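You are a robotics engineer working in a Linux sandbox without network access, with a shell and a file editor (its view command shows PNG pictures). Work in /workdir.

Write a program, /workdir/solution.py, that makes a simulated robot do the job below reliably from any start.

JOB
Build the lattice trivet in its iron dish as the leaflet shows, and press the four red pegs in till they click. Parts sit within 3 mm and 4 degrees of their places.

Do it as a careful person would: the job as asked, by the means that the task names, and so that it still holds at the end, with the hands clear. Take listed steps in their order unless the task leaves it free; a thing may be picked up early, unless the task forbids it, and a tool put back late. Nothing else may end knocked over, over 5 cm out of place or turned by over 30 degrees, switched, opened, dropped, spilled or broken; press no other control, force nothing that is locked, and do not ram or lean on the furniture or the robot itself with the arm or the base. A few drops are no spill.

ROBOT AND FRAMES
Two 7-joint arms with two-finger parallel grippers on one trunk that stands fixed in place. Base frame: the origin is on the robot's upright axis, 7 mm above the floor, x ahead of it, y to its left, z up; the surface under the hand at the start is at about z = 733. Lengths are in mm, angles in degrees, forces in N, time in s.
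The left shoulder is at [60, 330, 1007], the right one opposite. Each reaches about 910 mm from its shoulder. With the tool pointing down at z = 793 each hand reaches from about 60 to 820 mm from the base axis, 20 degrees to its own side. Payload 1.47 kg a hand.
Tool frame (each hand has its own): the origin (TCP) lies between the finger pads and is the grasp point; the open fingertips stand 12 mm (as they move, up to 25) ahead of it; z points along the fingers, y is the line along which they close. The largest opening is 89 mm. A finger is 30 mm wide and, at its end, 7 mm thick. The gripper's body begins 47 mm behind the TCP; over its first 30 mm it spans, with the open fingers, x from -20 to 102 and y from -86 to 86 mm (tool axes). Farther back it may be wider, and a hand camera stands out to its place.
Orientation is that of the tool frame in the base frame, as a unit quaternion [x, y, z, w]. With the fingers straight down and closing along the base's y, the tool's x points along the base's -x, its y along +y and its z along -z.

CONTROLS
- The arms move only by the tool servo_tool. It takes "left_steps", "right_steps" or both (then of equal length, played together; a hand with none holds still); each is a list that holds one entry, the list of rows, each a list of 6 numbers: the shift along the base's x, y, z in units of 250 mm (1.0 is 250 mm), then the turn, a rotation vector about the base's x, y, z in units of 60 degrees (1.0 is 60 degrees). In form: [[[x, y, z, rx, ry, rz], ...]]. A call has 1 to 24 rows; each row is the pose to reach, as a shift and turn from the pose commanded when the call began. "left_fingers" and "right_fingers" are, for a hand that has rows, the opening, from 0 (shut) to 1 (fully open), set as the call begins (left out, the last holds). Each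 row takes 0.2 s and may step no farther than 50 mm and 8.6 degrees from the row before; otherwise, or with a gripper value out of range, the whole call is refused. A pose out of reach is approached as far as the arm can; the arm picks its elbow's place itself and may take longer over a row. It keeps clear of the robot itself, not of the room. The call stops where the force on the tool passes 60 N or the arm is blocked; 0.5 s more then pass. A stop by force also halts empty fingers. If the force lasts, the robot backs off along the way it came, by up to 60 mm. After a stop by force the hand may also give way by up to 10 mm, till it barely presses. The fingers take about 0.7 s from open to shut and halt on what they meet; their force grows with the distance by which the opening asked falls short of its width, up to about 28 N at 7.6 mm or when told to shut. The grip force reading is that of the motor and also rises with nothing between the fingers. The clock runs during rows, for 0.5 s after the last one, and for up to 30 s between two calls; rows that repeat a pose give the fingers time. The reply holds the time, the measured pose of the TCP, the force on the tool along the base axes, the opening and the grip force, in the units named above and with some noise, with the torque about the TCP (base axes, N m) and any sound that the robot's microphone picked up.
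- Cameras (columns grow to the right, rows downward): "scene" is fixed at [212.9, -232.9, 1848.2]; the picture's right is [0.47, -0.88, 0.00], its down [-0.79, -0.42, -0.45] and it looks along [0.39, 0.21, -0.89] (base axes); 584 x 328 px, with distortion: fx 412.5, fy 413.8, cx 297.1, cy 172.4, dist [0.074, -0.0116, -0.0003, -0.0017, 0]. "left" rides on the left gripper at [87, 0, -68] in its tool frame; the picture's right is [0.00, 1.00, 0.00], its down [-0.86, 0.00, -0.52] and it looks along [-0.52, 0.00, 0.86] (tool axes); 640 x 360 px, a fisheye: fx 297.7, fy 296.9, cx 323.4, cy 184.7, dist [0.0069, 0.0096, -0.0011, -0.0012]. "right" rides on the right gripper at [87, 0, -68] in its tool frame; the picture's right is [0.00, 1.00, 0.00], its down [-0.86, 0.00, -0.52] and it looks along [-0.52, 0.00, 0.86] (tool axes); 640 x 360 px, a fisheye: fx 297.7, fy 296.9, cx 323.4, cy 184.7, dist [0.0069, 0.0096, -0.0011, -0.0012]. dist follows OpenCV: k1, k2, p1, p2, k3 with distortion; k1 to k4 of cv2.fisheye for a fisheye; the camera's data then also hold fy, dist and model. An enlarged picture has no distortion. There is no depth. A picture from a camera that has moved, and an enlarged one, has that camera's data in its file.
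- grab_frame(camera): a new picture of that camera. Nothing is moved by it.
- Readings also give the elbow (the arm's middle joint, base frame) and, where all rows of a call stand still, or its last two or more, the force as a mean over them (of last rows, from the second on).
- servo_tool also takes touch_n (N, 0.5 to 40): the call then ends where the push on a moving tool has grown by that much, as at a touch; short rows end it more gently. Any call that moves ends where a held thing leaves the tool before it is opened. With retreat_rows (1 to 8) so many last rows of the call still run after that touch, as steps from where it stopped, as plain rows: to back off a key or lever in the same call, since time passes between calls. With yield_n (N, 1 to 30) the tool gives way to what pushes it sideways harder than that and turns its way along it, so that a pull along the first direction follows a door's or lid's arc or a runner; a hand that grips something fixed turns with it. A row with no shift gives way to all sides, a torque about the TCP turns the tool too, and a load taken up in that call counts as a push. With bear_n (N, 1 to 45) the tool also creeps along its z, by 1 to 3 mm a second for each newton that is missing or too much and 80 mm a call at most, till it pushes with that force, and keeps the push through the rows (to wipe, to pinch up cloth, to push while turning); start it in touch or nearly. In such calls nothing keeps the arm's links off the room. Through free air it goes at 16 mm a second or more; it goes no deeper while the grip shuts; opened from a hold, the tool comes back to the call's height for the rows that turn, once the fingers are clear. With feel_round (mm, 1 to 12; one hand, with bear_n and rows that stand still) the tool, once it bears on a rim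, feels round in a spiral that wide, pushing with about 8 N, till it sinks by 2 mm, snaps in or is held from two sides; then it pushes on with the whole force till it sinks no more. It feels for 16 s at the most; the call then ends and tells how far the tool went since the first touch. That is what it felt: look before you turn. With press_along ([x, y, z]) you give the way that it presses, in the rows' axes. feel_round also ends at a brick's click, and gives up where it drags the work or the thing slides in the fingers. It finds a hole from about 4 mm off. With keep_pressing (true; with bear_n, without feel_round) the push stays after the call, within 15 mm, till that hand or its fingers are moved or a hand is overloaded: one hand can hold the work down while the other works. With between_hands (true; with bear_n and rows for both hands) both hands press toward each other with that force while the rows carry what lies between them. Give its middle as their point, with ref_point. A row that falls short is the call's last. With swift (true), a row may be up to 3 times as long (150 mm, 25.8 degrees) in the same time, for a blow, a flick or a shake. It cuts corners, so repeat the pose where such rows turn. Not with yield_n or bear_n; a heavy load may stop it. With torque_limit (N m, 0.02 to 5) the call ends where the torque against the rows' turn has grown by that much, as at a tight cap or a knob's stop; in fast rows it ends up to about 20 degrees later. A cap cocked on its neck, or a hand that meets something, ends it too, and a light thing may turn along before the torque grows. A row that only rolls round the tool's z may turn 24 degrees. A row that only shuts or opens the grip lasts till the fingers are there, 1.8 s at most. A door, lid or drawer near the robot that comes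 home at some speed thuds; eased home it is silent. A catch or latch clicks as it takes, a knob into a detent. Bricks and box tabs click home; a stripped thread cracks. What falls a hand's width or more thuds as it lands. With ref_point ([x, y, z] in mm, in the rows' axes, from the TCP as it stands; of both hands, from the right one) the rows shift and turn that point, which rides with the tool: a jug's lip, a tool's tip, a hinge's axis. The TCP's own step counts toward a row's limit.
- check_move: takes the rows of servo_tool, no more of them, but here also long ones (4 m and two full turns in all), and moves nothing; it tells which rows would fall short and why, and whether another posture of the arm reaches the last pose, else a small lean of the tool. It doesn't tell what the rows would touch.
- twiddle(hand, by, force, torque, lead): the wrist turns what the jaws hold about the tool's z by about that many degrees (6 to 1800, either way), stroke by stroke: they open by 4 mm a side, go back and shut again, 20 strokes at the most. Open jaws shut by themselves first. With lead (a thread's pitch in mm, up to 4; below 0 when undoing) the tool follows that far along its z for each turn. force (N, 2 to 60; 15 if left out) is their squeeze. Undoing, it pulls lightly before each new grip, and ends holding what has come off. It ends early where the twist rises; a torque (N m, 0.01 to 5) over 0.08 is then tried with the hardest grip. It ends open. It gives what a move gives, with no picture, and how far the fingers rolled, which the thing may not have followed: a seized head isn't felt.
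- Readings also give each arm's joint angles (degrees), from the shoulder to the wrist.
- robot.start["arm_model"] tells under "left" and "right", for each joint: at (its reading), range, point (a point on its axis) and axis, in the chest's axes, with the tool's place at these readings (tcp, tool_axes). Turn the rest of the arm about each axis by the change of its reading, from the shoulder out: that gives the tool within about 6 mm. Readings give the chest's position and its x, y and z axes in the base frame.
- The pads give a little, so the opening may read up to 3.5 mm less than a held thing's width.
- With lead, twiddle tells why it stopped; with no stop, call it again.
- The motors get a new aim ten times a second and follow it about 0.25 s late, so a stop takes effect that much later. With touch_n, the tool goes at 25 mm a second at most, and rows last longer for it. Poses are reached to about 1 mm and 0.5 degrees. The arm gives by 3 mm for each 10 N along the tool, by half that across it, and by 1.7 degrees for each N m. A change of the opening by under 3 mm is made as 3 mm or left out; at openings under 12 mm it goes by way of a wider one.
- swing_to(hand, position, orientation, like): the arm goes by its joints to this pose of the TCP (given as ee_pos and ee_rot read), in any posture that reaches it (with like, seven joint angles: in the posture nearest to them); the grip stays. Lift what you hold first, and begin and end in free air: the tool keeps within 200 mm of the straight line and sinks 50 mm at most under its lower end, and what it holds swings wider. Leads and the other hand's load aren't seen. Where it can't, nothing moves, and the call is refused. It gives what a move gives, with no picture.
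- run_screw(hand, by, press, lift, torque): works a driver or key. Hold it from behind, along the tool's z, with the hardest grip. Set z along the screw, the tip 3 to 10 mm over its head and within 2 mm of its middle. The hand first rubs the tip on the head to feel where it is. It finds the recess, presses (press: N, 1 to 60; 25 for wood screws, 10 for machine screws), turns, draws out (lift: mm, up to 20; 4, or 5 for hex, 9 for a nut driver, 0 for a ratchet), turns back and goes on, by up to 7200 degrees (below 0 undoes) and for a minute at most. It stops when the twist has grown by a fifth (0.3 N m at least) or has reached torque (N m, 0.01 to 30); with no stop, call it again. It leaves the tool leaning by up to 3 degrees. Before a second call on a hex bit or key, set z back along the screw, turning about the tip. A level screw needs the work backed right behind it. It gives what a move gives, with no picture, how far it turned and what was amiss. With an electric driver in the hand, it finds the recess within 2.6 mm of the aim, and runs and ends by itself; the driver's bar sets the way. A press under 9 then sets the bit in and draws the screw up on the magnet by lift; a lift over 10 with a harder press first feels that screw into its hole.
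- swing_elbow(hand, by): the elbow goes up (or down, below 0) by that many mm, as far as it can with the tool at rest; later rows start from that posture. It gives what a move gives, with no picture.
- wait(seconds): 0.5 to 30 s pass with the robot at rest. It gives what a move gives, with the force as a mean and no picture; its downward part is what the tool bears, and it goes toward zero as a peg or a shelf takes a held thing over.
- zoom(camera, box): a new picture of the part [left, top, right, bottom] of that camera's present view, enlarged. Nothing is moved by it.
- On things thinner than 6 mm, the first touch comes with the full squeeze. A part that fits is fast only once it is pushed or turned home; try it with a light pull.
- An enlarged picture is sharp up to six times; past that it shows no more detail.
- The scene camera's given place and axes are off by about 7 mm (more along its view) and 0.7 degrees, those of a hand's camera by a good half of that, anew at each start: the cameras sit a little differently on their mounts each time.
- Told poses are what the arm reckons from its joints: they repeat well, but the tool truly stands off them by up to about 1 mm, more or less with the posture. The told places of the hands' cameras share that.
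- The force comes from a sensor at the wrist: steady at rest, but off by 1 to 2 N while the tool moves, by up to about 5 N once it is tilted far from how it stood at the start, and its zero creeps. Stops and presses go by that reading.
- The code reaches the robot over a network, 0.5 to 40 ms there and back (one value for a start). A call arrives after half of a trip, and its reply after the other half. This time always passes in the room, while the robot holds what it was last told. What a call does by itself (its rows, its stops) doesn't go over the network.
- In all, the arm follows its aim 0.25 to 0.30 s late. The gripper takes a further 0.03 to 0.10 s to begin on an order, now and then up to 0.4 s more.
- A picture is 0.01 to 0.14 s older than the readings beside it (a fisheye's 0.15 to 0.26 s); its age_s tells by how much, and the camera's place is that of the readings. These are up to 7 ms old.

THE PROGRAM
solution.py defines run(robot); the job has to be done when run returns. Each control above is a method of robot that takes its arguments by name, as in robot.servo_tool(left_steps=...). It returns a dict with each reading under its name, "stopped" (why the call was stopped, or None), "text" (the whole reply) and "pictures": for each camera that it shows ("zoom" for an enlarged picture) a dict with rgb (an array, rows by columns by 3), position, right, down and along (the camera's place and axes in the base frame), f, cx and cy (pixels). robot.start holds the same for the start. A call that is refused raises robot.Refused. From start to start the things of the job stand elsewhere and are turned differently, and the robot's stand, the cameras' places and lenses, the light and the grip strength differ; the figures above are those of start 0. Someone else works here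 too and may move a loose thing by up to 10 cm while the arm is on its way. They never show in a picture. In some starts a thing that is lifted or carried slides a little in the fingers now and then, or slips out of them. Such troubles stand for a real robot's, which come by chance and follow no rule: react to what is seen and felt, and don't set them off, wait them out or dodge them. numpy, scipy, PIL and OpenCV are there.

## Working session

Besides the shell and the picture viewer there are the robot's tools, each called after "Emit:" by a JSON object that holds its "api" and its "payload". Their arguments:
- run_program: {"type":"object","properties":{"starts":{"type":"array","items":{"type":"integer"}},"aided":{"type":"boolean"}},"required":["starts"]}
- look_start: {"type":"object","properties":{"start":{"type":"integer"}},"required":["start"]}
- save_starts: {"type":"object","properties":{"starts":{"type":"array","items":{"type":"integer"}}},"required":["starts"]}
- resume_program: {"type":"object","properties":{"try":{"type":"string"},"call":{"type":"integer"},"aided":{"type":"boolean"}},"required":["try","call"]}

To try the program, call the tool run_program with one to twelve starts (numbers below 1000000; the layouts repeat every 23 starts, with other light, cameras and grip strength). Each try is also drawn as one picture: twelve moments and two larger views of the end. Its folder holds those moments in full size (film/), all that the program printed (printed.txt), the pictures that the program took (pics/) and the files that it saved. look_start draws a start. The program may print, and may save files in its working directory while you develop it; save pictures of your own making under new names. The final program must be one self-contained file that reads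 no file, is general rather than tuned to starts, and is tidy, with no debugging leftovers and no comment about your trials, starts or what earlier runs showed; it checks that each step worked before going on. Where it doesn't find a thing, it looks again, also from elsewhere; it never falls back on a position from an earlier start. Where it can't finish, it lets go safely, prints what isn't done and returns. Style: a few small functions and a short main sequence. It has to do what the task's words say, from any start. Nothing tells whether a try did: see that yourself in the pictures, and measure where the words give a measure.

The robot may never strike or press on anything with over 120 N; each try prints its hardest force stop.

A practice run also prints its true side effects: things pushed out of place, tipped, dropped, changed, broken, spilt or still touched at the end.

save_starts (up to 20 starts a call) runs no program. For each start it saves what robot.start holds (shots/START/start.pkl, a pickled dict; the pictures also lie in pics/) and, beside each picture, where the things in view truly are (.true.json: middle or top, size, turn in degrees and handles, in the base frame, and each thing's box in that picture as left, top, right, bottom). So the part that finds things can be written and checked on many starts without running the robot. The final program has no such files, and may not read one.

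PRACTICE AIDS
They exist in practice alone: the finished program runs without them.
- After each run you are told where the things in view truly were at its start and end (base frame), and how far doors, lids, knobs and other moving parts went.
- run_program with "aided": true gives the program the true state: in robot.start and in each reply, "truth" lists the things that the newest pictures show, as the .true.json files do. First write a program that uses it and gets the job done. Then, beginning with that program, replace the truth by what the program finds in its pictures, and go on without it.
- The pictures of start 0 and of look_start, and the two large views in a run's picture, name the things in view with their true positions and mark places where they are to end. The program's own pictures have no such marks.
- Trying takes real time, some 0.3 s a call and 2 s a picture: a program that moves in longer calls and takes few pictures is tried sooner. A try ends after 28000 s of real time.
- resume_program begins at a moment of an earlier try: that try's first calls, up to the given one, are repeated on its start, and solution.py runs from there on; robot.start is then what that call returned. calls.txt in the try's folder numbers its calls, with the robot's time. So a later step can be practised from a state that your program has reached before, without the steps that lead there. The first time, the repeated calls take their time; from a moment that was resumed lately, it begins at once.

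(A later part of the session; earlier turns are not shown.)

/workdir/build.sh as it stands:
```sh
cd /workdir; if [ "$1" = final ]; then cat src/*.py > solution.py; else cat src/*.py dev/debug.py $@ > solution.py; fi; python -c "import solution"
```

```bash
cd /workdir && cat src/50_survey.py src/52_find.py src/54_bench.py
```

```text
# ---------------------------------------------------------------- surveying the bench

NEAR_X, FAR_X, BENCH_SPAN = 240, 1020, 1180
LEAFLET_LEAN = 18
CLUTTER_HEIGHT = 65
CELL = 2.0
ROUGH_BENCH_HEIGHT = 738.0
SURVEY_HEIGHT = 410.0
HOVER = 50.0


def find_right_end(view, z):
    """The bench's right end, behind which a wall stands, as a frame whose y points into the free side."""
    best = (0, shift(y=-800))
    for yaw in np.arange(-20, 20.1, 0.5):
        frame = shift(600, view.pose[1, 3], z) @ rot('z', yaw)
        tone, seen = view.sample(apply(frame, grid((-220, 260), (-560, -60), 3)))
        steps = np.where((seen[:, 4:] & seen[:, :-4])[..., None], tone[:, 4:] - tone[:, :-4], 0)
        strength = np.percentile(steps[..., 0] - steps[..., 2], 45, axis=0)
        if strength.max() > max(best[0], 0.06):
            best = (strength.max(), frame @ shift(y=-554 + 3 * strength.argmax()))
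    return best[1]


def look_down(arm, x, y, turn):
    """A picture from above a spot, with the hand turned about as asked; None if it cannot get there."""
    spot = np.array([x, y, arm.bench.z])
    outward = heading(spot - arm.shoulder)
    for nearer, less, lean in itertools.product((0, 50, 100, 150), (0, -20, 20, -40, 40), (25, 15, 35)):
        eye = spot + [0, 0, SURVEY_HEIGHT] - nearer * rot('z', outward)[:3, 0]
        pose = tool_down(eye, outward + turn + less, lean + nearer / 10) @ shift(*-arm.mount[:3, 3])
        joints, cost = arm.best_posture(pose)
        if cost < 4 and arm.room(joints)[0] > 25:
            with suppress(Trouble):
                arm.travel(pose)
                return arm.look(spot)
    return None


def sweep(arm, offset):
    """Overlapping pictures of this arm's side of the bench, with the hand turned in various ways."""
    arm.other.park()
    arm.set_fingers(0)
    outer, inner = (arm.bench.right_end(600) + 150, -70) if arm.name == 'right' else (390, 60)
    middle = (outer + inner) / 2
    spots = ((430, outer, 0), (380, (outer + middle) / 2, 60), (430, middle, -80),
             (430, inner, 70), (600, inner, 0), (760, inner, -20), (760, middle, 0),
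             (600, middle, 45), (600, outer, -45), (760, outer, 0))
    return [view for x, y, turn in spots if (view := look_down(arm, x + offset, y, turn))]


def peak(scores):
    """Row and column of the highest score, to a fraction of a cell; None if it lies on the border."""
    row, column = np.unravel_index(scores.argmax(), scores.shape)
    if not (0 < row < scores.shape[0] - 1 and 0 < column < scores.shape[1] - 1):
        return None
    low, mid, high = np.array([scores[row - 1:row + 2, column], scores[row, column - 1:column + 2]]).T
    return [row, column] + 0.5 * (high - low) / np.maximum(2 * mid - low - high, 1e-9)


def match_grain(views, z, reach):
    """Pairs of pixels in two views that show the same patch of the bench's grain."""
    points = grid((NEAR_X, FAR_X), (-800, 700), 1, z)
    half, span = 20, 20 + reach
    flats = [(texture(tone), ndimage.minimum_filter(seen, 2 * half)) for tone, seen in (v.sample(points) for v in views)]
    cells = list(itertools.product(*(range(span, size - span, 36) for size in points.shape[:2])))
    matches = []
    for i, j in itertools.combinations(range(len(views)), 2):
        pairs = []
        for r, c in (cell for cell in cells if flats[i][1][cell] and flats[j][1][cell]):
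            scores = cv2.matchTemplate(flats[j][0][r - span:r + span, c - span:c + span],
                                       flats[i][0][r - half:r + half, c - half:c + half], cv2.TM_CCOEFF_NORMED)
            at = peak(scores)
            if at is not None and scores.max() > 0.55:
                pairs.append((points[r, c], points[r, c] + np.r_[at - reach, 0]))
        if len(pairs) > 4:
            here, there = np.transpose(pairs, (1, 0, 2))
            matches.append((i, j, views[i].project(here), views[j].project(there)))
    return matches


def calibrate(views, z, z_doubt):
    """Corrects the views' poses so that they agree; returns the bench height and each camera's mounting error."""
    doubt = np.r_[z_doubt, ([4] * 3 + [0.4] * 3) * 2, ([0.4] * 3 + [0.04] * 3) * len(views)]

    def adopt(guess):
        twists = (guess * doubt)[1:].reshape(-1, 6)
        errors = {'left': from_twist(twists[0]), 'right': from_twist(twists[1])}
        for view, twist in zip(views, twists[2:]):
            view.pose = view.told @ errors[view.hand] @ from_twist(twist)
        return z + guess[0] * z_doubt, errors

    def gaps(guess):
        height, _ = adopt(guess)
        return np.vstack([views[i].at_height(a, height) - views[j].at_height(b, height) for i, j, a, b in matches])[:, :2]

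    state = np.zeros(len(doubt))
    for reach, scales in ((28, (20, 8, 4, 2, 1)), (4, (1, 0.6, 0.5))):
        matches = match_grain(views, adopt(state)[0], reach)
        if not matches:
            raise Trouble('the bench top cannot be made out')
        for scale in scales:
            weights = 1 / scale / (1 + (norm(gaps(state))[:, None] / scale) ** 2)
            state = least_squares(lambda s: np.r_[(weights * gaps(s)).ravel(), s], state, method='lm', max_nfev=2).x
    return adopt(state)


# ---------------------------------------------------------------- finding things

ON_BENCH = (2.5, 2.5, 0.3, 0.1, 0.1, 1.2)
RAISED = (3, 3, 4, 4, 3, 1.5)
PEG_ON_BENCH = (2.5, 2.5, 0.3, 0.1, 0.1, 10)
PEG_RAISED = (2.5, 2.5, 3, 10, 10, 10)
LEAST_MATCH, SURE_MATCH = 0.42, 0.62
PEG_RED = np.float32([1, -1.25, 0.25])


def nearest_views(views, points):
    """The four views that show most of these points from most nearly above."""
    showing = [view for view in views if view.sample(points[None])[1].mean() > 0.6]
    return sorted(showing, key=lambda view: norm(view.pose[:2, 3] - points.mean(0)[:2]))[:4]


def from_above(views, points):
    """The median tone that the views show at a grid of points; 0 where none shows them."""
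    stack = np.array([np.where(seen[..., None], tone, np.nan) for tone, seen in (v.sample(points) for v in views)])
    middle = np.isfinite(stack).sum(0) // 2
    return np.nan_to_num(np.take_along_axis(np.sort(stack, 0), middle[None], 0)[0])


def hues(tone):
    """How red and how pale a tone is."""
    return np.stack([tone[..., 0] - tone[..., 1], tone[..., 2] - tone[..., 0]], -1)


def summits(scores, spacing, count):
    """Cells of the highest local maxima."""
    cells = np.argwhere((scores == ndimage.maximum_filter(scores, spacing)) & (scores > 0))
    return sorted(map(tuple, cells), key=lambda cell: -scores[cell])[:count]


class Chart:
    """The bench as a set of views shows it from above, on a grid that is square to its right end."""

    def __init__(self, views, wall, z):
        self.views, self.yaw = views, heading(wall[:3, 0])
        self.frame = shift(*wall[:2, 3], z) @ rot('z', self.yaw)
        self.frame = self.frame @ shift(inv(self.frame)[0, 3] + NEAR_X, -20)
        self.floor = apply(self.frame, grid((0, FAR_X - NEAR_X), (0, BENCH_SPAN), CELL))
        self.wood = np.median(self.tone(0), (0, 1))
        self.leaflet_feet = self.find_leaflet_feet()
        self.open = ~ndimage.maximum_filter(np.cumsum(self.leaflet_feet, 0) > 0, 5)
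        self.open[:, :12] = self.open[:30] = False

    def tone(self, height):
        return blur(from_above(self.views, self.floor + [0, 0, height]), 1)

    def find_leaflet_feet(self):
        """The straight lines at which the wood gives way to a broad sheet of paper."""
        tone = self.tone(0) - self.wood
        pale = hues(tone)[..., 1]
        paper = (pale > 0.2) & (tone[..., 2] > 0.15)
        sheet = np.roll(paper | (tone[..., 1] < -0.4), -32, 0)
        steps = (np.roll(pale, -3, 0) - np.roll(pale, 2, 0) > 0.16) & np.roll(paper, -3, 0) & (self.floor[..., 0] > 700)
        lines, _ = ndimage.label(ndimage.binary_opening(steps, np.ones((1, 20))))
        return np.isin(lines, [line for line, (_, across) in enumerate(ndimage.find_objects(lines), 1)
                               if across.stop - across.start > 45 and sheet[lines == line].mean() > 0.6])

    def clutter(self, dish):
        """Cells under broad things, other than the dish, that are darker than the wood and of another hue."""
        tone = self.tone(CLUTTER_HEIGHT / 2) - self.wood
        odd = ndimage.binary_fill_holes((norm(hues(tone)) > 0.25) & (tone[..., 1] < -0.25))
        odd &= ndimage.minimum_filter(self.open, (1, 61)) & (norm(self.floor - dish.position) > 160)
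        return ndimage.binary_opening(odd, np.ones((16, 16)))

    def obstacles(self, clutter):
        """Points that fill the leaflets and the clutter."""
        coarse = (np.indices(clutter.shape) % 3 == 0).all(0)
        slope = (self.frame @ rot('y', LEAFLET_LEAN))[:3, 2]
        return np.vstack([self.floor[self.leaflet_feet & coarse] + slope * up for up in range(0, 300, 8)]
                         + [self.floor[clutter & coarse] + [0, 0, up] for up in range(CLUTTER_HEIGHT, 0, -15)])

    def edge_field(self, height):
        """Edges that the views agree on at a height: complex numbers at twice the angle of the edge's normal."""
        total, count = 0, 0.5
        for view in self.views:
            tone, seen = view.sample(self.floor + [0, 0, height], blur(view.tone, 0.8))
            dx, dy = np.gradient(tone, axis=(0, 1))
            weight = ndimage.minimum_filter(seen, 3) * np.exp(-(norm(self.floor[..., :2] - view.pose[:2, 3]) / 350) ** 2)
            total += weight * ((dx + 1j * dy) ** 2).sum(2) / ((dx ** 2 + dy ** 2).sum(2) + 0.07 ** 2)
            count += weight
        return (total / count).astype(np.complex64)

    def search(self, shape, rest, allowed, count):
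        """The likeliest frames on the bench for a shape that lies in a given way, judged by the outline of its top."""
        edges, yaws = apply(rest, shape.lines), np.arange(0, 180, 2.0)
        top = edges[..., 2].max()
        size = [fft.next_fast_len(n + 80) for n in allowed.shape]
        spectrum, scores = fft.fft2(self.edge_field(top) * allowed, size), []
        for turn in rot('z', yaws):
            a, b = apply(turn, edges[(edges[..., 2] > top - 6).all(1)]).transpose(1, 0, 2)
            template = np.zeros(size, np.complex64)
            cells = np.round(np.linspace(a, b, 14)[..., :2] / CELL).astype(int)
            np.add.at(template, (cells[..., 0], cells[..., 1]), np.tile(-np.exp(2j * np.radians(heading(b - a))), (14, 1)))
            scores.append(fft.ifft2(spectrum * fft.fft2(template).conj()).real[:allowed.shape[0], :allowed.shape[1]])
        best, best_yaw = np.max(scores, 0) * allowed, self.yaw + yaws[np.argmax(scores, 0)]
        return [shift(*self.floor[cell]) @ rot('z', best_yaw[cell]) for cell in summits(best, 9, count)]

    def fit(self, thing, doubt=ON_BENCH, blockers=()):
        axes = rot('z', heading(thing.pose[:3, 0]))
        return fit([thing], nearest_views(self.views, thing.points()), doubt, axes, blockers)

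    def red_spots(self, height, allowed):
        """Spots on the bench over which, at a height, lies something red of the size of a peg's head."""
        red = from_above(self.views, self.floor + [0, 0, height]) @ PEG_RED
        ring = abs(norm(grid((-10, 11), (-10, 11), 1)) - 9) < 1
        redness = blur(red, 2) - ndimage.percentile_filter(red, 70, footprint=ring)
        return [self.floor[cell] for cell in summits((redness - 0.15) * allowed, 9, 8)]

    def flat_fits(self, shape, allowed):
        """Candidates for a thing that lies on the allowed cells of the bare bench."""
        if shape is PEG:
            return [peg_at(spot, nearest_views(self.views, spot[None])) for spot in self.red_spots(HEAD_RADIUS, allowed)]
        fits = [self.fit(Thing(shape, frame @ rest)) for rest in shape.rests for frame in self.search(shape, rest, allowed, 12)]
        return [thing for thing in fits if allowed[self.cover([thing])].mean() > 0.8]

    def raised_fits(self, shape, known):
        """Candidates for a part that has fallen on the known things."""
        near = self.open & ndimage.maximum_filter(self.cover(known), 9 if shape is PEG else 111)
        if shape is PEG:
            turns = [rot('z', yaw) @ rot('y', tilt) for tilt in range(0, 181, 30)
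                     for yaw in range(0, 360, 30 if tilt % 180 else 360)]
            poses = [shift(*spot + [0, 0, height]) @ turn @ shift(z=-HEAD_HEIGHT / 2)
                     for height in (16, 26, 36) for spot in self.red_spots(height, near) for turn in turns]
        else:
            props = np.vstack([thing.points() for thing in known])
            poses = [propped(frame, shape.length, props) @ rest for rest in shape.rests for lift in (4, 14, 25)
                     for frame in self.search(shape, shift(z=lift) @ rest, near, 20)]
        guesses = [guess for guess in (Thing(shape, pose) for pose in poses) if not guess.cuts_into(known)]
        fits = [self.fit(guess, PEG_RAISED if shape is PEG else RAISED, known) for guess in guesses]
        return [thing for thing in fits if min(other.gap(thing) for other in known) < 5]

    def cover(self, things):
        """The cells that things cover."""
        cells = (apply(inv(self.frame), np.vstack([thing.points() for thing in things]))[:, :2] / CELL).round()
        covered = np.zeros_like(self.open)
        covered[tuple(cells.astype(int).clip(0, np.array(covered.shape) - 1).T)] = True
        return covered

    def loose_things(self, wanted, allowed, fixed, lifted):
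        """Finds the wanted shapes on the allowed cells; the one that was lifted last may also lie on other things."""
        candidates = []
        for kinds in ((BLOCK,), (LONG_MAPLE, SHORT_MAPLE), (LONG_WALNUT, SHORT_WALNUT), (PEG,)):
            candidates += [thing for shape in kinds if shape in wanted for thing in self.flat_fits(shape, allowed)]
            sure = [thing for thing in best_of(candidates, wanted, fixed) if thing.match > SURE_MATCH or thing.shape is BLOCK]
            for thing in sure:
                if thing.pose[2, 2] > -0.5:
                    allowed &= ~ndimage.maximum_filter(self.cover([thing]), 3)
        if sum(thing.shape is lifted for thing in sure) < wanted.count(lifted):
            candidates += self.raised_fits(lifted, fixed + sure)
        return best_of(candidates, wanted, fixed)


def best_of(candidates, wanted, fixed):
    """The best candidates, one for each wanted shape, that cut neither into each other nor into the fixed things."""
    wanted, found = list(wanted), []
    for thing in sorted(candidates, key=lambda thing: -thing.merit):
        if thing.match > LEAST_MATCH and thing.shape in wanted and not thing.cuts_into(fixed + found):
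            wanted.remove(thing.shape)
            found.append(thing)
    return found


def propped(frame, length, props):
    """A frame on the bench, lifted and pitched the way a slat along its x axis comes to rest on these points."""
    local = apply(inv(frame), props)
    under = np.r_[local[(abs(local[:, :2]) < (length / 2, SLAT_WIDTH / 2)).all(1)], corners(box(length / 2, 0, 0))]
    pitches = np.arange(-25, 26)
    heights = (under[:, 2] + np.outer(np.tan(np.radians(pitches)), under[:, 0])).max(1)
    return frame @ shift(z=heights.min()) @ rot('y', pitches[heights.argmin()])


def peg_at(spot, views):
    """The peg whose head rests on a spot, standing on that head or lying on its side."""
    poses = [PEG.rests[0], *(rot('z', np.arange(0, 360, 30)) @ PEG.rests[1])]
    return max((fit([Thing(PEG, shift(*spot) @ pose)], views, PEG_ON_BENCH) for pose in poses), key=lambda peg: peg.merit)


# ---------------------------------------------------------------- what stands where

class Bench:
    """What is known of the bench top and of everything on it."""

    def __init__(self):
        self.z, self.z_doubt = ROUGH_BENCH_HEIGHT, 20.0
        self.wall = shift(y=-800)
        self.fixtures = cKDTree(np.empty((0, 3)))
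        self.dish, self.loose, self.lifted = None, [], None
        self.built, self.pressed, self.click_heard = set(), set(), False

    def right_end(self, x):
        return self.wall[1, 3] + (x - self.wall[0, 3]) * self.wall[1, 0] / self.wall[0, 0]

    def distance(self, points):
        """How far points are from the wall, from tall things and from the layer in which the parts lie."""
        tall = self.fixtures.query(points, eps=0.1, distance_upper_bound=140)[0]
        return np.min([apply(inv(self.wall), points)[..., 1], points[..., 2] - self.z - 30, tall], 0)

    def lattice(self, frame=None):
        """The parts that are in their places."""
        frame = self.dish.pose if frame is None else frame
        return [Thing(shape, frame @ place) for step, (shape, place) in enumerate(LEAFLET) if step in self.built]

    def things(self, without=None):
        return [thing for thing in (self.dish, *self.lattice(), *self.loose) if thing is not without]

    def points(self, without=None):
        return np.vstack([thing.points() for thing in self.things(without)] + [self.fixtures.data])

    def free_spots(self):
        """Spots between the arms, the roomiest first."""
        spots = grid((380, 560), (-250, 250), 20, self.z).reshape(-1, 3).astype(float)
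        room = cKDTree(self.points()[:, :2]).query(spots[:, :2])[0]
        return spots[np.argsort(0.3 * norm(spots[:, :2] - [460, 20]) - np.minimum(room, 130))]

    def take_stock(self, views):
        chart = Chart(views, self.wall, self.z)
        self.dish = chart.fit(Thing(DISH, chart.search(DISH, np.eye(4), chart.open, 1)[0]))
        if self.dish.match < 0.3:
            raise Trouble('the dish is not to be seen')
        clutter = chart.clutter(self.dish)
        self.fixtures = cKDTree(chart.obstacles(clutter))
        wanted = [BLOCK] + [shape for step, (shape, _) in enumerate(LEAFLET) if step not in self.built]
        allowed = chart.open & ~ndimage.maximum_filter(clutter, 7) & (norm(chart.floor - self.dish.position) > 122)
        self.loose = chart.loose_things(wanted, allowed, [self.dish] + self.lattice(), self.lifted)


def feel_bench_height(arm):
    """Touches a free spot of the bench with the shut fingers."""
    bench, spot = arm.bench, arm.bench.free_spots()[0]
    touching = tool_down(spot + [0, 0, fingertip(0)], heading(spot - arm.shoulder))
    arm.travel(shift(z=HOVER + 20) @ touching)
    arm.move(shift(z=-20) @ touching, step=3, touch_n=3)
    height = arm.pose[2, 3] - fingertip(0)
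    arm.rise(HOVER)
    if abs(height - bench.z) > 18:
        raise Trouble('the bench is not as high as it looks')
    bench.z, bench.z_doubt = height, 0.3


def survey(arms, bench, offset):
    """Looks over the whole bench with both hand cameras and finds everything on it."""
    def interpret():
        bench.z, errors = calibrate(views, bench.z, bench.z_doubt)
        for arm in arms:
            arm.mount_error = errors[arm.name]
        for view in views:
            view.mask_hand(2)
        bench.take_stock(views)

    left, right = arms
    if bench.dish is None:
        right.rise(120)
        bench.wall = find_right_end(right.look(right.pose[:3, 3] + [150, -500, -400]), bench.z)
    views = sweep(right, offset) + sweep(left, offset)
    if bench.z_doubt > 1:
        interpret()
        feel_bench_height(left)
    interpret()
```

```bash
cd /workdir && cat src/60_plan.py; cat dev/debug.py; cat dev/sb.sh; cat dev/slip.py dev/slip_slats.py dev/slip_pegs.py
```

```text
# ---------------------------------------------------------------- choosing grips

PLAY = 11.0
LOOK_OPENING = 40.0


@dataclass(eq=False)
class Grip:
    """Where the tool stands in a part's frame, how wide the part is there, and how awkward that is."""
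    pose: np.ndarray
    width: float
    cost: float = 0.0
    play: float = PLAY

    @property
    def opening(self):
        return self.width + self.play

    def boxes(self):
        return hand_boxes(self.opening, self.width)


@dataclass(eq=False)
class Reach:
    """An arm that applies a grip with its tool at a pose; without one the cost is infinite."""
    cost: float = np.inf
    arm: Arm = None
    grip: Grip = None
    tool: np.ndarray = None

    def __lt__(self, other):
        return self.cost < other.cost

    def __bool__(self):
        return bool(self.cost < np.inf)


def pinch(lean, depth):
    """Tool pose whose fingers reach so deep along z, about the z axis, while leaning about y."""
    side = -1 if lean < 0 else 1
    corner = np.interp(abs(lean), (0, 10, 20, 30, 45, 60, 90), (-16, -14, -10, -6, 0, 4, 5))
    return shift(side * corner, 0, depth) @ rot('y', lean) @ shift(side * 16, 0, -fingertip(16))


def both_ways(*values):
    return sorted({sign * value for value in values for sign in (1, -1)}, key=abs)


def grips_of(shape):
    """The ways to hold a part, the best first."""
    if shape is PEG:
        ends = ((shift(z=-STEM_LENGTH), 14, 2 * STEM_RADIUS), (shift(z=HEAD_HEIGHT) @ FINGERS_DOWN, 10, 2 * HEAD_RADIUS))
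        grips = [Grip(end @ pinch(lean, depth), width, abs(lean) / 40 + min(lean ** 2 / 2000, 1.5))
                 for end, depth, width in ends for lean in both_ways(0, 10, 20, 30, 45, 55, 65, 77, 90)]
        grips.append(Grip(shift(z=-STEM_LENGTH) @ pinch(0, 7), 2 * STEM_RADIUS, 4))
    else:
        faces = zip(rot('x', [0, 90, 180, 270]), (SLAT_HEIGHT, SLAT_WIDTH) * 2, (SLAT_WIDTH, SLAT_HEIGHT) * 2)
        offsets = [x for x in both_ways(0, 26, 48, 64, 80, 92) if abs(x) < shape.length / 2 - 10]
        grips = [Grip(face @ shift(x, 0, -height / 2) @ pinch(lean, depth), width,
                      (x / 40) ** 2 + abs(lean) / 15 + (14 - depth) / 3)
                 for face, height, width in faces for x in offsets
                 for lean in both_ways(0, 10, 20, 30, 45) for depth in (14, 9)]
        for grip in grips:
            ends_hidden = apply(inv(grip.pose), [shape.length / 2, 0, 0])[0] > 100
            grip.cost += 3 * (ends_hidden and shape is LONG_WALNUT)
    return sorted(grips, key=lambda grip: grip.cost)


def likenesses(shape):
    """The turns that leave a part as it is."""
    return rot('z', np.arange(0, 360, 15 if shape is PEG else 180))


def hand_gap(tool, boxes, points):
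    local = apply(inv(tool), points)
    local = local[box_distance(box((-60, 117), 90, (-200, 25)), local) < 10]
    return min(box_distance(bounds, local).min(initial=10) for bounds in boxes)


def try_reach(arm, grip, tool, points):
    """Rates coming down to a tool pose among these points, and opening or closing the fingers there."""
    if tool[2, 2] > -0.4 or abs(tool[2, 1]) > 0.45:
        return Reach()
    boxes = grip.boxes()
    if min(apply(tool, corners(bounds))[:, 2].min() for bounds in boxes) < arm.bench.z + 1.5:
        return Reach()
    joints, hover_cost = arm.best_posture(shift(z=HOVER) @ tool)
    if hover_cost == np.inf:
        return Reach()
    gap = hand_gap(tool, boxes, points)
    if gap < 1 or arm.room(joints, arm.other.parked_posture(), loaded=False)[0] < 0:
        return Reach()
    return Reach(grip.cost + max(hover_cost, arm.best_posture(tool)[1]) + (10 - gap) ** 2 / 25, arm, grip, tool)


def reach_to_take(arm, grip, part, points):
    """The best way to take a part with a grip; a slat far away may be taken askew, as it rights itself in the jaws."""
    best = Reach()
    for skew in both_ways(0) if part.shape is PEG else both_ways(0, 12, 24):
        if best.cost > grip.cost + abs(skew) / 3:
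            for turn in likenesses(part.shape):
                reach = try_reach(arm, grip, part.pose @ turn @ rot('x', skew) @ grip.pose, points)
                reach.cost += abs(skew) / 3
                best = min(best, reach)
    return best


def reach_to_put(arm, grip, shape, goal, points):
    """The best way to bring a part to a pose with a grip; the last few millimetres it may sink by itself."""
    return min(try_reach(arm, grip, shift(z=3) @ goal @ turn @ grip.pose, points) for turn in likenesses(shape))


def cheapest(grips, rate):
    """The best reach that rate gives for any of the grips, which come sorted by cost."""
    best = Reach()
    for grip in grips:
        if grip.cost + 1.5 < best.cost:
            best = min(best, rate(grip))
    return best


def plan_direct(arm, part, goal):
    """How this arm can take a part so that it can also put it at the goal."""
    def rate(grip):
        put = reach_to_put(arm, grip, part.shape, goal, points)
        take = reach_to_take(arm, grip, part, points) if put else Reach()
        take.cost += put.cost - grip.cost
        return take

    points = arm.bench.points(without=part)
    return cheapest(grips_of(part.shape), rate)


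def plan_taking(arm, part):
    """How this arm can get hold of a part at all, if need be with the fingers barely wider than it."""
    points, grips = arm.bench.points(without=part), grips_of(part.shape)
    grips += [Grip(grip.pose, grip.width, grip.cost + grips[-1].cost, 4) for grip in grips]
    return cheapest(grips, lambda grip: reach_to_take(arm, grip, part, points))


def ways_to_put(arm, shape, goal):
    points = arm.bench.points()
    return sorted(filter(None, (reach_to_put(arm, grip, shape, goal, points) for grip in grips_of(shape))))


def second_grips(shape, first, puts):
    """The grips, the best first, that leave room for a first hand on the part and suit one of the puts."""
    first_hand = np.vstack([fill(bounds, 5) for bounds in first.boxes()])
    for put, turn in itertools.product(puts, likenesses(shape)[::6 if shape is PEG else 1]):
        grip = Grip(turn @ put.grip.pose, put.grip.width, put.cost)
        if hand_gap(inv(first.pose) @ grip.pose, grip.boxes(), first_hand) > 2:
            yield grip


def plan_giving(arm, part, puts):
    """How this arm can take a part so that the other can take it over and make one of the puts."""
    def rate(grip):
        take = reach_to_take(arm, grip, part, points)
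        second = take and next(second_grips(part.shape, grip, puts), None)
        take.cost += second.cost - puts[0].cost if second else np.inf
        return take

    points = arm.bench.points(without=part)
    return cheapest(grips_of(part.shape), rate) if puts else Reach()


def plan_setting_down(arm):
    """How the held part can be laid on a free spot between the arms."""
    shape, points, best = arm.held.shape, arm.bench.points(), Reach()
    surroundings = cKDTree(points[:, :2])
    for spot, turn, rest in itertools.product(arm.bench.free_spots()[:40:8], rot('z', np.arange(0, 360, 30)), shape.rests):
        pose = shift(*spot) @ turn @ rest
        room = surroundings.query(apply(pose, shape.points)[:, :2])[0].min()
        if room > 8:
            reach = try_reach(arm, arm.grip, shift(z=3) @ pose @ arm.grip.pose, points)
            reach.cost += 200 / room
            best = min(best, reach)
    return best


def plan_pressing(arm, part):
    """How the shut fingertips can be set on the middle of a part's top."""
    tips = [Grip(shift(z=part.shape.top) @ FINGERS_DOWN @ rot('y', lean) @ shift(np.sign(lean) * 15, 0, -fingertip(0)),
                 0, abs(lean) / 10) for lean in both_ways(0, 10, 20, 30, 45)]
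    points = arm.bench.points()
    return cheapest(tips, lambda tip: reach_to_put(arm, tip, part.shape, part.pose, points))


def meeting_poses(giver, across):
    """Poses of the giver's tool over a free spot, with the taker's tool at the pose across from it."""
    toward = across[:3, 2] - [0, 0, 1]
    aligned = from_twist(np.r_[0, 0, 0, Rotation.align_vectors([[0, giver.shoulder[1], 0]], [toward])[0].as_rotvec(True)])
    spot = giver.bench.free_spots()[0]
    for height, yaw, roll in itertools.product((110, 160, 230), (0, -25, 25), range(0, 360, 30)):
        centre = shift(*spot + [0, 0, height]) @ rot('z', yaw) @ rot('y', roll)
        yield height / 60, centre @ aligned @ shift(z=-fingertip(0))


def plan_meeting(giver, puts):
    """Where the giver should hold its part out, and the grip with which the other hand should take it."""
    def rate(grip):
        across, best = giver.held.pose @ grip.pose, Reach()
        for cost, tool in meeting_poses(giver, across):
            cost += grip.cost + abs(across[1, 1])
            best = min(best, Reach(cost + meeting_cost(giver, tool, tool @ across, best.cost - cost), giver.other, grip, tool))
        return best

    return cheapest(second_grips(giver.held.shape, Grip(inv(giver.held.pose), giver.grip.width), puts), rate)


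def meeting_cost(giver, giver_tool, taker_tool, limit):
    taker = giver.other
    giver_joints, giver_cost = giver.best_posture(giver_tool)
    if giver_cost >= limit:
        return np.inf
    taker_joints, taker_cost = taker.best_posture(taker_tool @ shift(z=-HOVER))
    if giver_cost + taker_cost >= limit or min(giver.room(giver_joints, taker_joints), taker.room(taker_joints, giver_joints)) < 5:
        return np.inf
    return giver_cost + max(taker_cost, taker.best_posture(taker_tool)[1])




# ================= dev wrapper
import sys, pickle, time, traceback, warnings
np.set_printoptions(precision=2, suppress=True, linewidth=200)
_run = run
_S = dict(n=0, t=0, truth=[], pic=0, quiet=0, sv=0)
def _p(*a): print(f'[{_S["n"]} t{_S["t"]:.0f}]', *a, file=_S['log'])
class _Robot:
    def __init__(s, r): s.r = r; s.start = r.start; s.Refused = r.Refused
    def __getattr__(s, k):
        f = getattr(s.r, k)
        def g(**kw):
            _S['n'] += 1
            try: r = f(**kw)
            except s.Refused as e:
                _p('REFUSED', k, e); raise
            _S['t'] = r.get('time', _S['t'])
            if 'truth' in r and k == 'zoom': _S['truth'] = r['truth']; _S.setdefault('all', []).extend(r['truth'])
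            if k in ('servo_tool', 'swing_to'):
                h = kw.get('hand') or ('left' if 'left_steps' in kw else 'right')
                o = {a: (round(b * 89) if 'fingers' in a else b) for a, b in kw.items() if a not in ('hand', 'position', 'orientation', 'like') and 'steps' not in a}
                _p('   ', k[:5], h[0], o or '', np.array(r[h + '_ee_pos']), 'F', np.array(r[h + '_ft_force']), 'w', r[h + '_grip_width'],
                   np.round(r[h + '_joint angles']).astype(int) if k == 'swing_to' else '', (r['stopped'] or '').split('): ')[-1][:28])
            snd = [l for l in r['text'].splitlines() if any(w in l.lower() for w in ('sound', 'click', 'thud', 'heard'))]
            if snd: _p('SOUND', snd)
            return r
        return g
def _err(t):
    c = [o for o in _S['truth'] if o['name'].endswith(t.shape.name)]
    if not c: return ''
    p = apply(t.pose, [0, 0, -3.75]) if t.shape is PEG else apply(t.pose, [0, 0, 8.5]) if t.shape is DISH else t.position
    o = min(c, key=lambda o: norm(np.array(o['centre']) - p))
    return np.r_[p - o['centre'], (heading(t.pose[:3, 0]) - o['yaw'] + 90) % 180 - 90].round(1)
def _draw(view, things, blockers=()):
    im = view.rgb.copy(); im[view.clear == 0] //= 2
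    for a, b in view.project(visible_edges(things, view, blockers)) * 16:
        cv2.line(im, tuple(map(int, a)), tuple(map(int, b)), (0, 255, 255), 1, cv2.LINE_AA, 4)
    return im
_fit = fit
def fit(things, views, doubt, axes=np.eye(4), blockers=(), **k):
    r = _fit(things, views, doubt, axes, blockers, **k)
    if not _S['quiet']:
        m = r.pose @ inv(things[0].pose); tw = twist_to(r.pose, things[0].pose)
        _S['pic'] += 1
        _p('  fit', _S['pic'], sys._getframe(1).f_code.co_name, r.shape.name, len(things), f'm={r.match:.2f}', np.r_[tw[:3] @ axes[:3, :3], tw[3:] @ axes[:3, :3]].round(1), 'err', _err(r))
        try: cv2.imwrite(f'fit{_S["pic"]:03d}.jpg', _draw(views[0], [Thing(t.shape, m @ t.pose) for t in things], blockers)[..., ::-1])
        except Exception as e: _p('nodraw', e)
    return r
def _wrap(name, quiet=False, after=None, owner=None):
    f = getattr(owner, name) if owner else globals().get(name)
    if f is None: return
    def g(*a, **k):
        t = time.process_time(); _S['quiet'] += quiet
        if not quiet and not after: _p('>>', name, [x for x in a if isinstance(x, int)])
        try: r = f(*a, **k)
        finally: _S['quiet'] -= quiet
        if after and not _S['quiet']: after(r, a, time.process_time() - t)
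        return r
    setattr(owner, name, g) if owner else globals().__setitem__(name, g)
def _stock(r, a, t):
    b = a[0]; _S['truth'] = _S.get('all', [])[::-1]
    _p('stock z', round(b.z, 2), 'wall', b.right_end(600).round(), heading(b.wall[:3, 0]).round(1), 'built', sorted(b.built), f'{t:.0f}s')
    for x in ([b.dish] + b.loose) * bool(b.z_doubt < 1): _p('     ', x.shape.name, x.position.round(), round(heading(x.pose[:3, 0])), x.pose[2, :3].round(1), f'm={x.match:.2f}', _err(x))
    _S['sv'] += 1
    if b.z_doubt < 1: pickle.dump(dict(views=[{k: v for k, v in w.__dict__.items() if k != 'tone'} for w in a[1]], truth=_S.pop('all', []), wall=b.wall, z=b.z, built=set(b.built)), open(f'survey{_S["sv"]}.pkl', 'wb'))
def _reach(name):
    def f(r, a, t): _p('  plan', name, a[0].name, f'{r.cost:.1f} {t:.1f}s', (r.tool[:3, 3].round(), r.tool[:3, 2].round(2), r.grip.pose[:3, 3].round(), r.grip.width) if r else '')
    return f
def _peg(r, a, t):
    _S['pic'] += 1; _p('  peg_at', _S['pic'], f'm={r.match:.2f}', r.position, r.pose[:3, 2], _err(r)); cv2.imwrite(f'fit{_S["pic"]:03d}.jpg', _draw(a[1][0], [r])[..., ::-1])
_wrap('take_stock', True, _stock, Bench); _wrap('peg_at', True, _peg)
for _n in ('plan_direct', 'plan_taking', 'plan_giving', 'plan_meeting'): _wrap(_n, True, _reach(_n))
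for _n in ('survey', 'fetch', 'take', 'hand_over', 'put_in_place', 'press_peg', 'press_home', 'set_down', 'free_hands', 'inspect', 'scoop', 'lift_out'): _wrap(_n)
_fetch = fetch
def _tt(t): return (t.shape.name, t.pose.tolist(), float(t.match))
def fetch(arms, bench, step):
    open(f'state{_S["n"]}.txt', 'w').write(repr(dict(z=float(bench.z), wall=bench.wall.tolist(), fix=bench.fixtures.data.round().astype(int).tolist(), dish=_tt(bench.dish), loose=[_tt(t) for t in bench.loose], built=bench.built, pressed=bench.pressed,
        arms=[dict(mount=a.mount.tolist(), err=a.mount_error.tolist(), sh=a.shoulder.tolist(), lens={k: float(a.lens[k]) for k in ('f', 'cx', 'cy')}) for a in arms])))
    return _fetch(arms, bench, step)
_T = Trouble.__init__
def _ti(s, *a): _T(s, *a); _p('TROUBLE', *a)
Trouble.__init__ = _ti
def _judge(robot):
    T = robot.grab_frame(camera='scene')['truth']
    d = [o for o in T if o['name'].endswith('dish')][0]
    F = shift(*d['centre'][:2], d['foot_top_z'][0]) @ rot('z', d['yaw'])
    E = []
    for sh, pl in LEAFLET:
        p = apply(F @ pl, [0, 0, -3.75 * (sh is PEG)])
        o = min((o for o in T if o['name'].endswith(sh.name)), key=lambda o: norm(p - o['centre']))
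        E.append(np.r_[(o['centre'] - p) @ F[:3, :3], (sh is not PEG) * ((heading((F @ pl)[:3, 0]) - o['yaw'] + 90) % 180 - 90)])
    E = np.array(E); _p('errors', E.round(1).tolist())
    _p('END judge', norm(E[:, :3]).max().round(1), 'mm', abs(E[:, 3]).max().round(1), 'deg pegs z', E[7:, 2].round(1))
def run(robot):
    _S['log'] = open('log.txt', 'w', buffering=1)
    out = sys.stdout; sys.stdout = _S['log']
    try: _run(_Robot(robot))
    except Exception: traceback.print_exc(file=_S['log']); print(traceback.format_exc()[-100:], file=out)
    sys.stdout = out
    try: _judge(robot)
    except Exception as e: _p('nojudge', e)
    _p('END cpu', round(time.process_time()))
    print(*[l[:110] for l in open('log.txt') if 'one:' in l or 'END j' in l][-3:], sep='')
cd /workdir; for d in "$@"; do echo -n "== $d: "; grep -E "FORCED|TROUBLE|^Done|^Not done|Error" $d/log.txt | cut -c1-100 | sed 's/TROUBLE //; s/ t[0-9]*\]/]/; s/FORCED DROP/DROP/; s/no hand can bring a red peg to its place/noplan/; s/the .* slipped out of the .* hand/slip/' | tr '\n' '|'; echo; done
_put = put_in_place
_rng = None
_dropped = set()
def put_in_place(arm, step):
    global _rng
    _rng = _rng or np.random.default_rng(int(arm.bench.dish.position[0] * 1e4))
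    if step in _dropped or _rng.random() > _P[step]:
        _dropped.add(step)
        return _put(arm, step)
    _dropped.add(step)
    bench, (shape, place) = arm.bench, LEAFLET[step]
    reach = reach_to_put(arm, arm.grip, shape, bench.dish.pose @ place, bench.points())
    for _ in range(20):
        g = shift(z=HOVER + 10) @ reach.tool
        tw = twist_to(shift(z=20) @ arm.aim, g)
        k = min(1, _rng.uniform(0, _D) / norm(tw[:2]))
        tw = k * tw + _rng.normal(size=6) * [4, 4, 0, 0, 0, 8]
        g = shift(*g[:3, 3]) @ from_twist(tw) @ shift(*-g[:3, 3]) @ g
        try: arm.travel(g); break
        except Trouble:
            if not arm.held: raise
    _p('FORCED DROP', step)
    arm.set_fingers(arm.grip.width + 5); arm.set_fingers(0)
    return _put(arm, step)
_P = [.6] * 7 + [0] * 4; _D = 260
_f2 = fetch
def fetch(arms, bench, step):
    if step == 7: raise SystemError('stop')
    return _f2(arms, bench, step)
_P = [0] * 7 + [.8] * 4; _D = 120
```

```bash
cd /workdir && mkdir -p dev/old && mv src/80_fish.py dev/old/ && sed -i '/clear_lattice(arms, bench)/d' src/90_main.py && bash build.sh && wc -l solution.py && df -h . | tail -1
```

```text
1610 solution.py
/dev/vda        252G  9.1G   73G  12% /
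```

Emit:
{"api": "run_program", "payload": {"starts": [49,53,50,52,54,55], "aided": true}}

```text
start 49: the program ran to its end; ended at 1042 s after 573 calls; force stops 2, the hardest at 86 N; side effects: none; picture: runs/030_start49/film.png
truly, at the start (base frame, mm): short maple slat middle [417.0, 64.0, 746.0], turned 18.0 degrees; long maple slat middle [620.0, 158.0, 746.0], turned -95.0 degrees; short maple slat middle [443.0, -105.0, 746.0], turned 127.0 degrees; short walnut slat middle [702.0, -420.0, 746.0], turned 97.0 degrees; long walnut slat middle [416.0, -454.0, 746.0], turned -107.0 degrees; long walnut slat middle [591.0, -459.0, 746.0], turned -93.0 degrees; short walnut slat middle [533.0, -409.0, 746.0], turned -89.0 degrees; red peg middle [677.0, 54.0, 751.0], turned 72.0 degrees; red peg middle [492.0, 178.0, 751.0], turned -143.0 degrees; red peg middle [528.0, 90.0, 751.0], turned -169.0 degrees; red peg middle [775.0, 29.0, 751.0], turned 20.0 degrees; trivet dish middle [654.0, -158.0, 745.0], turned -94.0 degrees; peg block middle [737.0, 127.0, 747.0], turned -94.0 degrees; setting wheel middle [582.0, 370.0, 741.0], turned -94.0 degrees; mill crank middle [649.0, 381.0, 753.0], turned -94.0 degrees
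truly, at the end (base frame, mm): short maple slat middle [606.0, -147.0, 753.0], turned 83.0 degrees; long maple slat middle [657.0, -153.0, 753.0], turned -97.0 degrees; short maple slat middle [709.0, -160.0, 753.0], turned -97.0 degrees; short walnut slat middle [649.0, -225.0, 753.0], turned 173.0 degrees; long walnut slat middle [655.0, -177.0, 753.0], turned 173.0 degrees; long walnut slat middle [660.0, -130.0, 753.0], turned 173.0 degrees; short walnut slat middle [666.0, -82.0, 753.0], turned -7.0 degrees; red peg middle [700.0, -231.0, 760.0], turned -3.0 degrees; red peg middle [597.0, -219.0, 760.0], turned 48.0 degrees; red peg middle [614.0, -76.0, 760.0], turned 72.0 degrees; red peg middle [718.0, -89.0, 760.0], turned -87.0 degrees; thumb nut middle [589.0, 482.0, 743.0], turned -94.0 degrees; thumb nut middle [584.0, 427.0, 743.0], turned -94.0 degrees; thumb nut middle [593.0, 538.0, 743.0], turned -94.0 degrees; thumb nut middle [597.0, 594.0, 743.0], turned -94.0 degrees; setting wheel middle [582.0, 370.0, 741.0], turned -94.0 degrees
Done: the lattice is built and all four pegs have clicked.

start 53: the program ran to its end; ended at 1430 s after 775 calls; force stops 1, the hardest at 60 N; side effects: none; picture: runs/030_start53/film.png
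truly, at the start (base frame, mm): short maple slat middle [461.0, 195.0, 747.0], turned -105.0 degrees; long maple slat middle [624.0, 177.0, 747.0], turned -92.0 degrees; short maple slat middle [545.0, 322.0, 747.0], turned 173.0 degrees; short walnut slat middle [434.0, -390.0, 747.0], turned 77.0 degrees; long walnut slat middle [531.0, -420.0, 747.0], turned -72.0 degrees; long walnut slat middle [715.0, -447.0, 747.0], turned 119.0 degrees; short walnut slat middle [399.0, -211.0, 747.0], turned 29.0 degrees; red peg middle [737.0, 178.0, 751.0], turned -163.0 degrees; red peg middle [530.0, 64.0, 751.0], turned -121.0 degrees; red peg middle [374.0, 1.0, 751.0], turned -11.0 degrees; red peg middle [518.0, 166.0, 751.0], turned -153.0 degrees; setting wheel middle [528.0, 410.0, 742.0], turned -92.0 degrees; mill crank middle [594.0, 425.0, 753.0], turned -92.0 degrees; thumb nut middle [527.0, 467.0, 743.0], turned -92.0 degrees; peg block middle [693.0, 175.0, 748.0], turned -92.0 degrees; bean hopper middle [706.0, 405.0, 768.0], turned -92.0 degrees
truly, at the end (base frame, mm): short maple slat middle [677.0, -115.0, 754.0], turned -92.0 degrees; long maple slat middle [625.0, -113.0, 754.0], turned -92.0 degrees; short maple slat middle [573.0, -111.0, 754.0], turned 88.0 degrees; short walnut slat middle [627.0, -41.0, 754.0], turned 178.0 degrees; long walnut slat middle [624.0, -137.0, 754.0], turned 178.0 degrees; long walnut slat middle [626.0, -89.0, 754.0], turned -2.0 degrees; short walnut slat middle [623.0, -185.0, 754.0], turned -2.0 degrees; red peg middle [679.0, -43.0, 761.0], turned 127.0 degrees; red peg middle [575.0, -39.0, 761.0], turned 29.0 degrees; red peg middle [675.0, -187.0, 761.0], turned -81.0 degrees; red peg middle [571.0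, -183.0, 761.0], turned 60.0 degrees; thumb nut middle [527.0, 467.0, 743.0], turned -92.0 degrees; thumb nut middle [529.0, 523.0, 743.0], turned -92.0 degrees; thumb nut middle [531.0, 579.0, 743.0], turned -92.0 degrees; setting wheel middle [528.0, 410.0, 742.0], turned -92.0 degrees; burr spindle middle [597.0, 536.0, 802.0], turned -92.0 degrees
Done: the lattice is built and all four pegs have clicked.

start 50: the program ran to its end; ended at 852 s after 477 calls; force stops 0; side effects: none; picture: runs/030_start50/film.png
truly, at the start (base frame, mm): short maple slat middle [564.0, 199.0, 758.0], turned -81.0 degrees; long maple slat middle [656.0, 176.0, 758.0], turned -95.0 degrees; short maple slat middle [609.0, 173.0, 758.0], turned -87.0 degrees; short walnut slat middle [626.0, -383.0, 758.0], turned -94.0 degrees; long walnut slat middle [411.0, -340.0, 758.0], turned 33.0 degrees; long walnut slat middle [738.0, -431.0, 758.0], turned -87.0 degrees; short walnut slat middle [861.0, -361.0, 758.0], turned 137.0 degrees; red peg middle [782.0, 259.0, 762.0], turned 56.0 degrees; red peg middle [492.0, 124.0, 762.0], turned 136.0 degrees; red peg middle [816.0, 160.0, 762.0], turned 80.0 degrees; red peg middle [329.0, 134.0, 762.0], turned -178.0 degrees; trivet dish middle [684.0, -114.0, 756.0], turned -87.0 degrees; setting wheel middle [549.0, 400.0, 753.0], turned -87.0 degrees; peg block middle [732.0, 178.0, 759.0], turned -87.0 degrees; mill crank middle [614.0, 420.0, 764.0], turned -87.0 degrees; thumb nut middle [544.0, 457.0, 754.0], turned -87.0 degrees
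truly, at the end (base frame, mm): short maple slat middle [633.0, -116.0, 765.0], turned -87.0 degrees; long maple slat middle [685.0, -114.0, 765.0], turned 93.0 degrees; short maple slat middle [737.0, -111.0, 765.0], turned -87.0 degrees; short walnut slat middle [688.0, -186.0, 765.0], turned 3.0 degrees; long walnut slat middle [686.0, -138.0, 765.0], turned 3.0 degrees; long walnut slat middle [684.0, -90.0, 765.0], turned -177.0 degrees; short walnut slat middle [681.0, -42.0, 765.0], turned -177.0 degrees; red peg middle [740.0, -184.0, 772.0], turned -128.0 degrees; red peg middle [637.0, -188.0, 772.0], turned 137.0 degrees; red peg middle [734.0, -40.0, 772.0], turned -150.0 degrees; red peg middle [630.0, -45.0, 772.0], turned -58.0 degrees; thumb nut middle [542.0, 513.0, 754.0], turned -87.0 degrees; thumb nut middle [544.0, 457.0, 754.0], turned -87.0 degrees; thumb nut middle [539.0, 569.0, 754.0], turned -87.0 degrees; setting wheel middle [549.0, 400.0, 753.0], turned -87.0 degrees; burr spindle middle [609.0, 531.0, 813.0], turned -87.0 degrees
Done: the lattice is built and all four pegs have clicked.

start 52: the program ran to its end; ended at 1062 s after 575 calls; force stops 0; side effects: none; picture: runs/030_start52/film.png
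truly, at the start (base frame, mm): short maple slat middle [552.0, 174.0, 741.0], turned -92.0 degrees; long maple slat middle [660.0, 203.0, 741.0], turned -93.0 degrees; short maple slat middle [487.0, 263.0, 741.0], turned 67.0 degrees; short walnut slat middle [356.0, -283.0, 741.0], turned 74.0 degrees; long walnut slat middle [543.0, -406.0, 741.0], turned -92.0 degrees; long walnut slat middle [775.0, -434.0, 741.0], turned -94.0 degrees; short walnut slat middle [633.0, -389.0, 741.0], turned 69.0 degrees; red peg middle [773.0, 47.0, 746.0], turned -109.0 degrees; red peg middle [878.0, 93.0, 746.0], turned -88.0 degrees; red peg middle [699.0, 320.0, 746.0], turned 115.0 degrees; red peg middle [587.0, 215.0, 746.0], turned 140.0 degrees; trivet dish middle [659.0, -120.0, 740.0], turned -92.0 degrees; setting wheel middle [560.0, 403.0, 736.0], turned -92.0 degrees; mill crank middle [627.0, 419.0, 748.0], turned -92.0 degrees; thumb nut middle [560.0, 460.0, 738.0], turned -92.0 degrees; peg block middle [727.0, 169.0, 749.0], turned -92.0 degrees
truly, at the end (base frame, mm): short maple slat middle [603.0, -122.0, 748.0], turned -93.0 degrees; long maple slat middle [655.0, -124.0, 748.0], turned -93.0 degrees; short maple slat middle [707.0, -127.0, 748.0], turned 87.0 degrees; short walnut slat middle [658.0, -52.0, 748.0], turned 177.0 degrees; long walnut slat middle [653.0, -149.0, 748.0], turned 178.0 degrees; long walnut slat middle [656.0, -101.0, 748.0], turned 178.0 degrees; short walnut slat middle [651.0, -196.0, 748.0], turned -3.0 degrees; red peg middle [703.0, -199.0, 756.0], turned -40.0 degrees; red peg middle [710.0, -55.0, 756.0], turned -4.0 degrees; red peg middle [606.0, -50.0, 756.0], turned 34.0 degrees; red peg middle [599.0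, -194.0, 756.0], turned 34.0 degrees; thumb nut middle [562.0, 516.0, 738.0], turned -92.0 degrees; thumb nut middle [560.0, 460.0, 738.0], turned -92.0 degrees; thumb nut middle [563.0, 572.0, 738.0], turned -92.0 degrees; setting wheel middle [560.0, 403.0, 736.0], turned -92.0 degrees; burr spindle middle [630.0, 529.0, 797.0], turned -92.0 degrees
Done: the lattice is built and all four pegs have clicked.

start 54: the program ran to its end; ended at 927 s after 499 calls; force stops 3, the hardest at 75 N; side effects: none; picture: runs/030_start54/film.png
truly, at the start (base frame, mm): short maple slat middle [452.0, 255.0, 742.0], turned -49.0 degrees; long maple slat middle [636.0, 267.0, 742.0], turned -91.0 degrees; short maple slat middle [584.0, 247.0, 742.0], turned -80.0 degrees; short walnut slat middle [649.0, -374.0, 742.0], turned -85.0 degrees; long walnut slat middle [571.0, -309.0, 742.0], turned -94.0 degrees; long walnut slat middle [812.0, -321.0, 742.0], turned 33.0 degrees; short walnut slat middle [451.0, -263.0, 742.0], turned -54.0 degrees; red peg middle [740.0, 190.0, 747.0], turned -106.0 degrees; red peg middle [758.0, 388.0, 747.0], turned 82.0 degrees; red peg middle [507.0, -99.0, 747.0], turned 40.0 degrees; red peg middle [808.0, 364.0, 747.0], turned -93.0 degrees; trivet dish middle [659.0, -18.0, 741.0], turned -85.0 degrees; peg block middle [695.0, 275.0, 743.0], turned -85.0 degrees; setting wheel middle [504.0, 490.0, 737.0], turned -85.0 degrees; mill crank middle [568.0, 513.0, 748.0], turned -85.0 degrees; thumb nut middle [497.0, 547.0, 738.0], turned -85.0 degrees
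truly, at the end (base frame, mm): short maple slat middle [607.0, -21.0, 749.0], turned -85.0 degrees; long maple slat middle [659.0, -16.0, 749.0], turned -85.0 degrees; short maple slat middle [711.0, -10.0, 749.0], turned -85.0 degrees; short walnut slat middle [652.0, 56.0, 749.0], turned 5.0 degrees; long walnut slat middle [661.0, -40.0, 749.0], turned -174.0 degrees; long walnut slat middle [657.0, 8.0, 749.0], turned 5.0 degrees; short walnut slat middle [666.0, -87.0, 749.0], turned 6.0 degrees; red peg middle [704.0, 61.0, 756.0], turned 22.0 degrees; red peg middle [614.0, -92.0, 756.0], turned 30.0 degrees; red peg middle [600.0, 51.0, 756.0], turned -125.0 degrees; red peg middle [717.0, -83.0, 756.0], turned 23.0 degrees; setting wheel middle [504.0, 490.0, 737.0], turned -85.0 degrees; thumb nut middle [497.0, 547.0, 738.0], turned -85.0 degrees; thumb nut middle [492.0, 603.0, 738.0], turned -85.0 degrees; mill crank middle [568.0, 513.0, 748.0], turned -85.0 degrees; burr spindle middle [559.0, 623.0, 797.0], turned -85.0 degrees
Done: the lattice is built and all four pegs have clicked.

start 55: the program ran to its end; ended at 884 s after 484 calls; force stops 0; side effects: none; picture: runs/030_start55/film.png
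truly, at the start (base frame, mm): short maple slat middle [429.0, 221.0, 751.0], turned -43.0 degrees; long maple slat middle [612.0, 238.0, 751.0], turned -89.0 degrees; short maple slat middle [549.0, 255.0, 751.0], turned 106.0 degrees; short walnut slat middle [566.0, -317.0, 751.0], turned -86.0 degrees; long walnut slat middle [494.0, -345.0, 751.0], turned -91.0 degrees; long walnut slat middle [716.0, -354.0, 751.0], turned 151.0 degrees; short walnut slat middle [391.0, -270.0, 751.0], turned -95.0 degrees; red peg middle [786.0, 296.0, 756.0], turned 39.0 degrees; red peg middle [491.0, -9.0, 756.0], turned 18.0 degrees; red peg middle [766.0, 185.0, 756.0], turned 44.0 degrees; red peg middle [744.0, 341.0, 756.0], turned -119.0 degrees; trivet dish middle [627.0, -56.0, 750.0], turned -89.0 degrees; thumb nut middle [503.0, 632.0, 748.0], turned -89.0 degrees; thumb nut middle [504.0, 576.0, 748.0], turned -89.0 degrees; thumb nut middle [503.0, 688.0, 748.0], turned -89.0 degrees; burr spindle middle [572.0, 592.0, 807.0], turned -89.0 degrees
truly, at the end (base frame, mm): short maple slat middle [686.0, -59.0, 758.0], turned -90.0 degrees; long maple slat middle [634.0, -58.0, 758.0], turned -90.0 degrees; short maple slat middle [582.0, -58.0, 758.0], turned 90.0 degrees; short walnut slat middle [634.0, -130.0, 758.0], turned 0.0 degrees; long walnut slat middle [634.0, -82.0, 758.0], turned 180.0 degrees; long walnut slat middle [634.0, -34.0, 758.0], turned 180.0 degrees; short walnut slat middle [634.0, 14.0, 758.0], turned 180.0 degrees; red peg middle [686.0, -130.0, 765.0], turned -115.0 degrees; red peg middle [583.0, 14.0, 765.0], turned 56.0 degrees; red peg middle [687.0, 14.0, 765.0], turned -104.0 degrees; red peg middle [582.0, -130.0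, 765.0], turned 42.0 degrees; thumb nut middle [505.0, 520.0, 748.0], turned -89.0 degrees; setting wheel middle [508.0, 463.0, 746.0], turned -89.0 degrees; thumb nut middle [504.0, 576.0, 748.0], turned -89.0 degrees; burr spindle middle [572.0, 592.0, 807.0], turned -89.0 degrees; thumb nut middle [503.0, 632.0, 748.0], turned -89.0 degrees
Done: the lattice is built and all four pegs have clicked.
```

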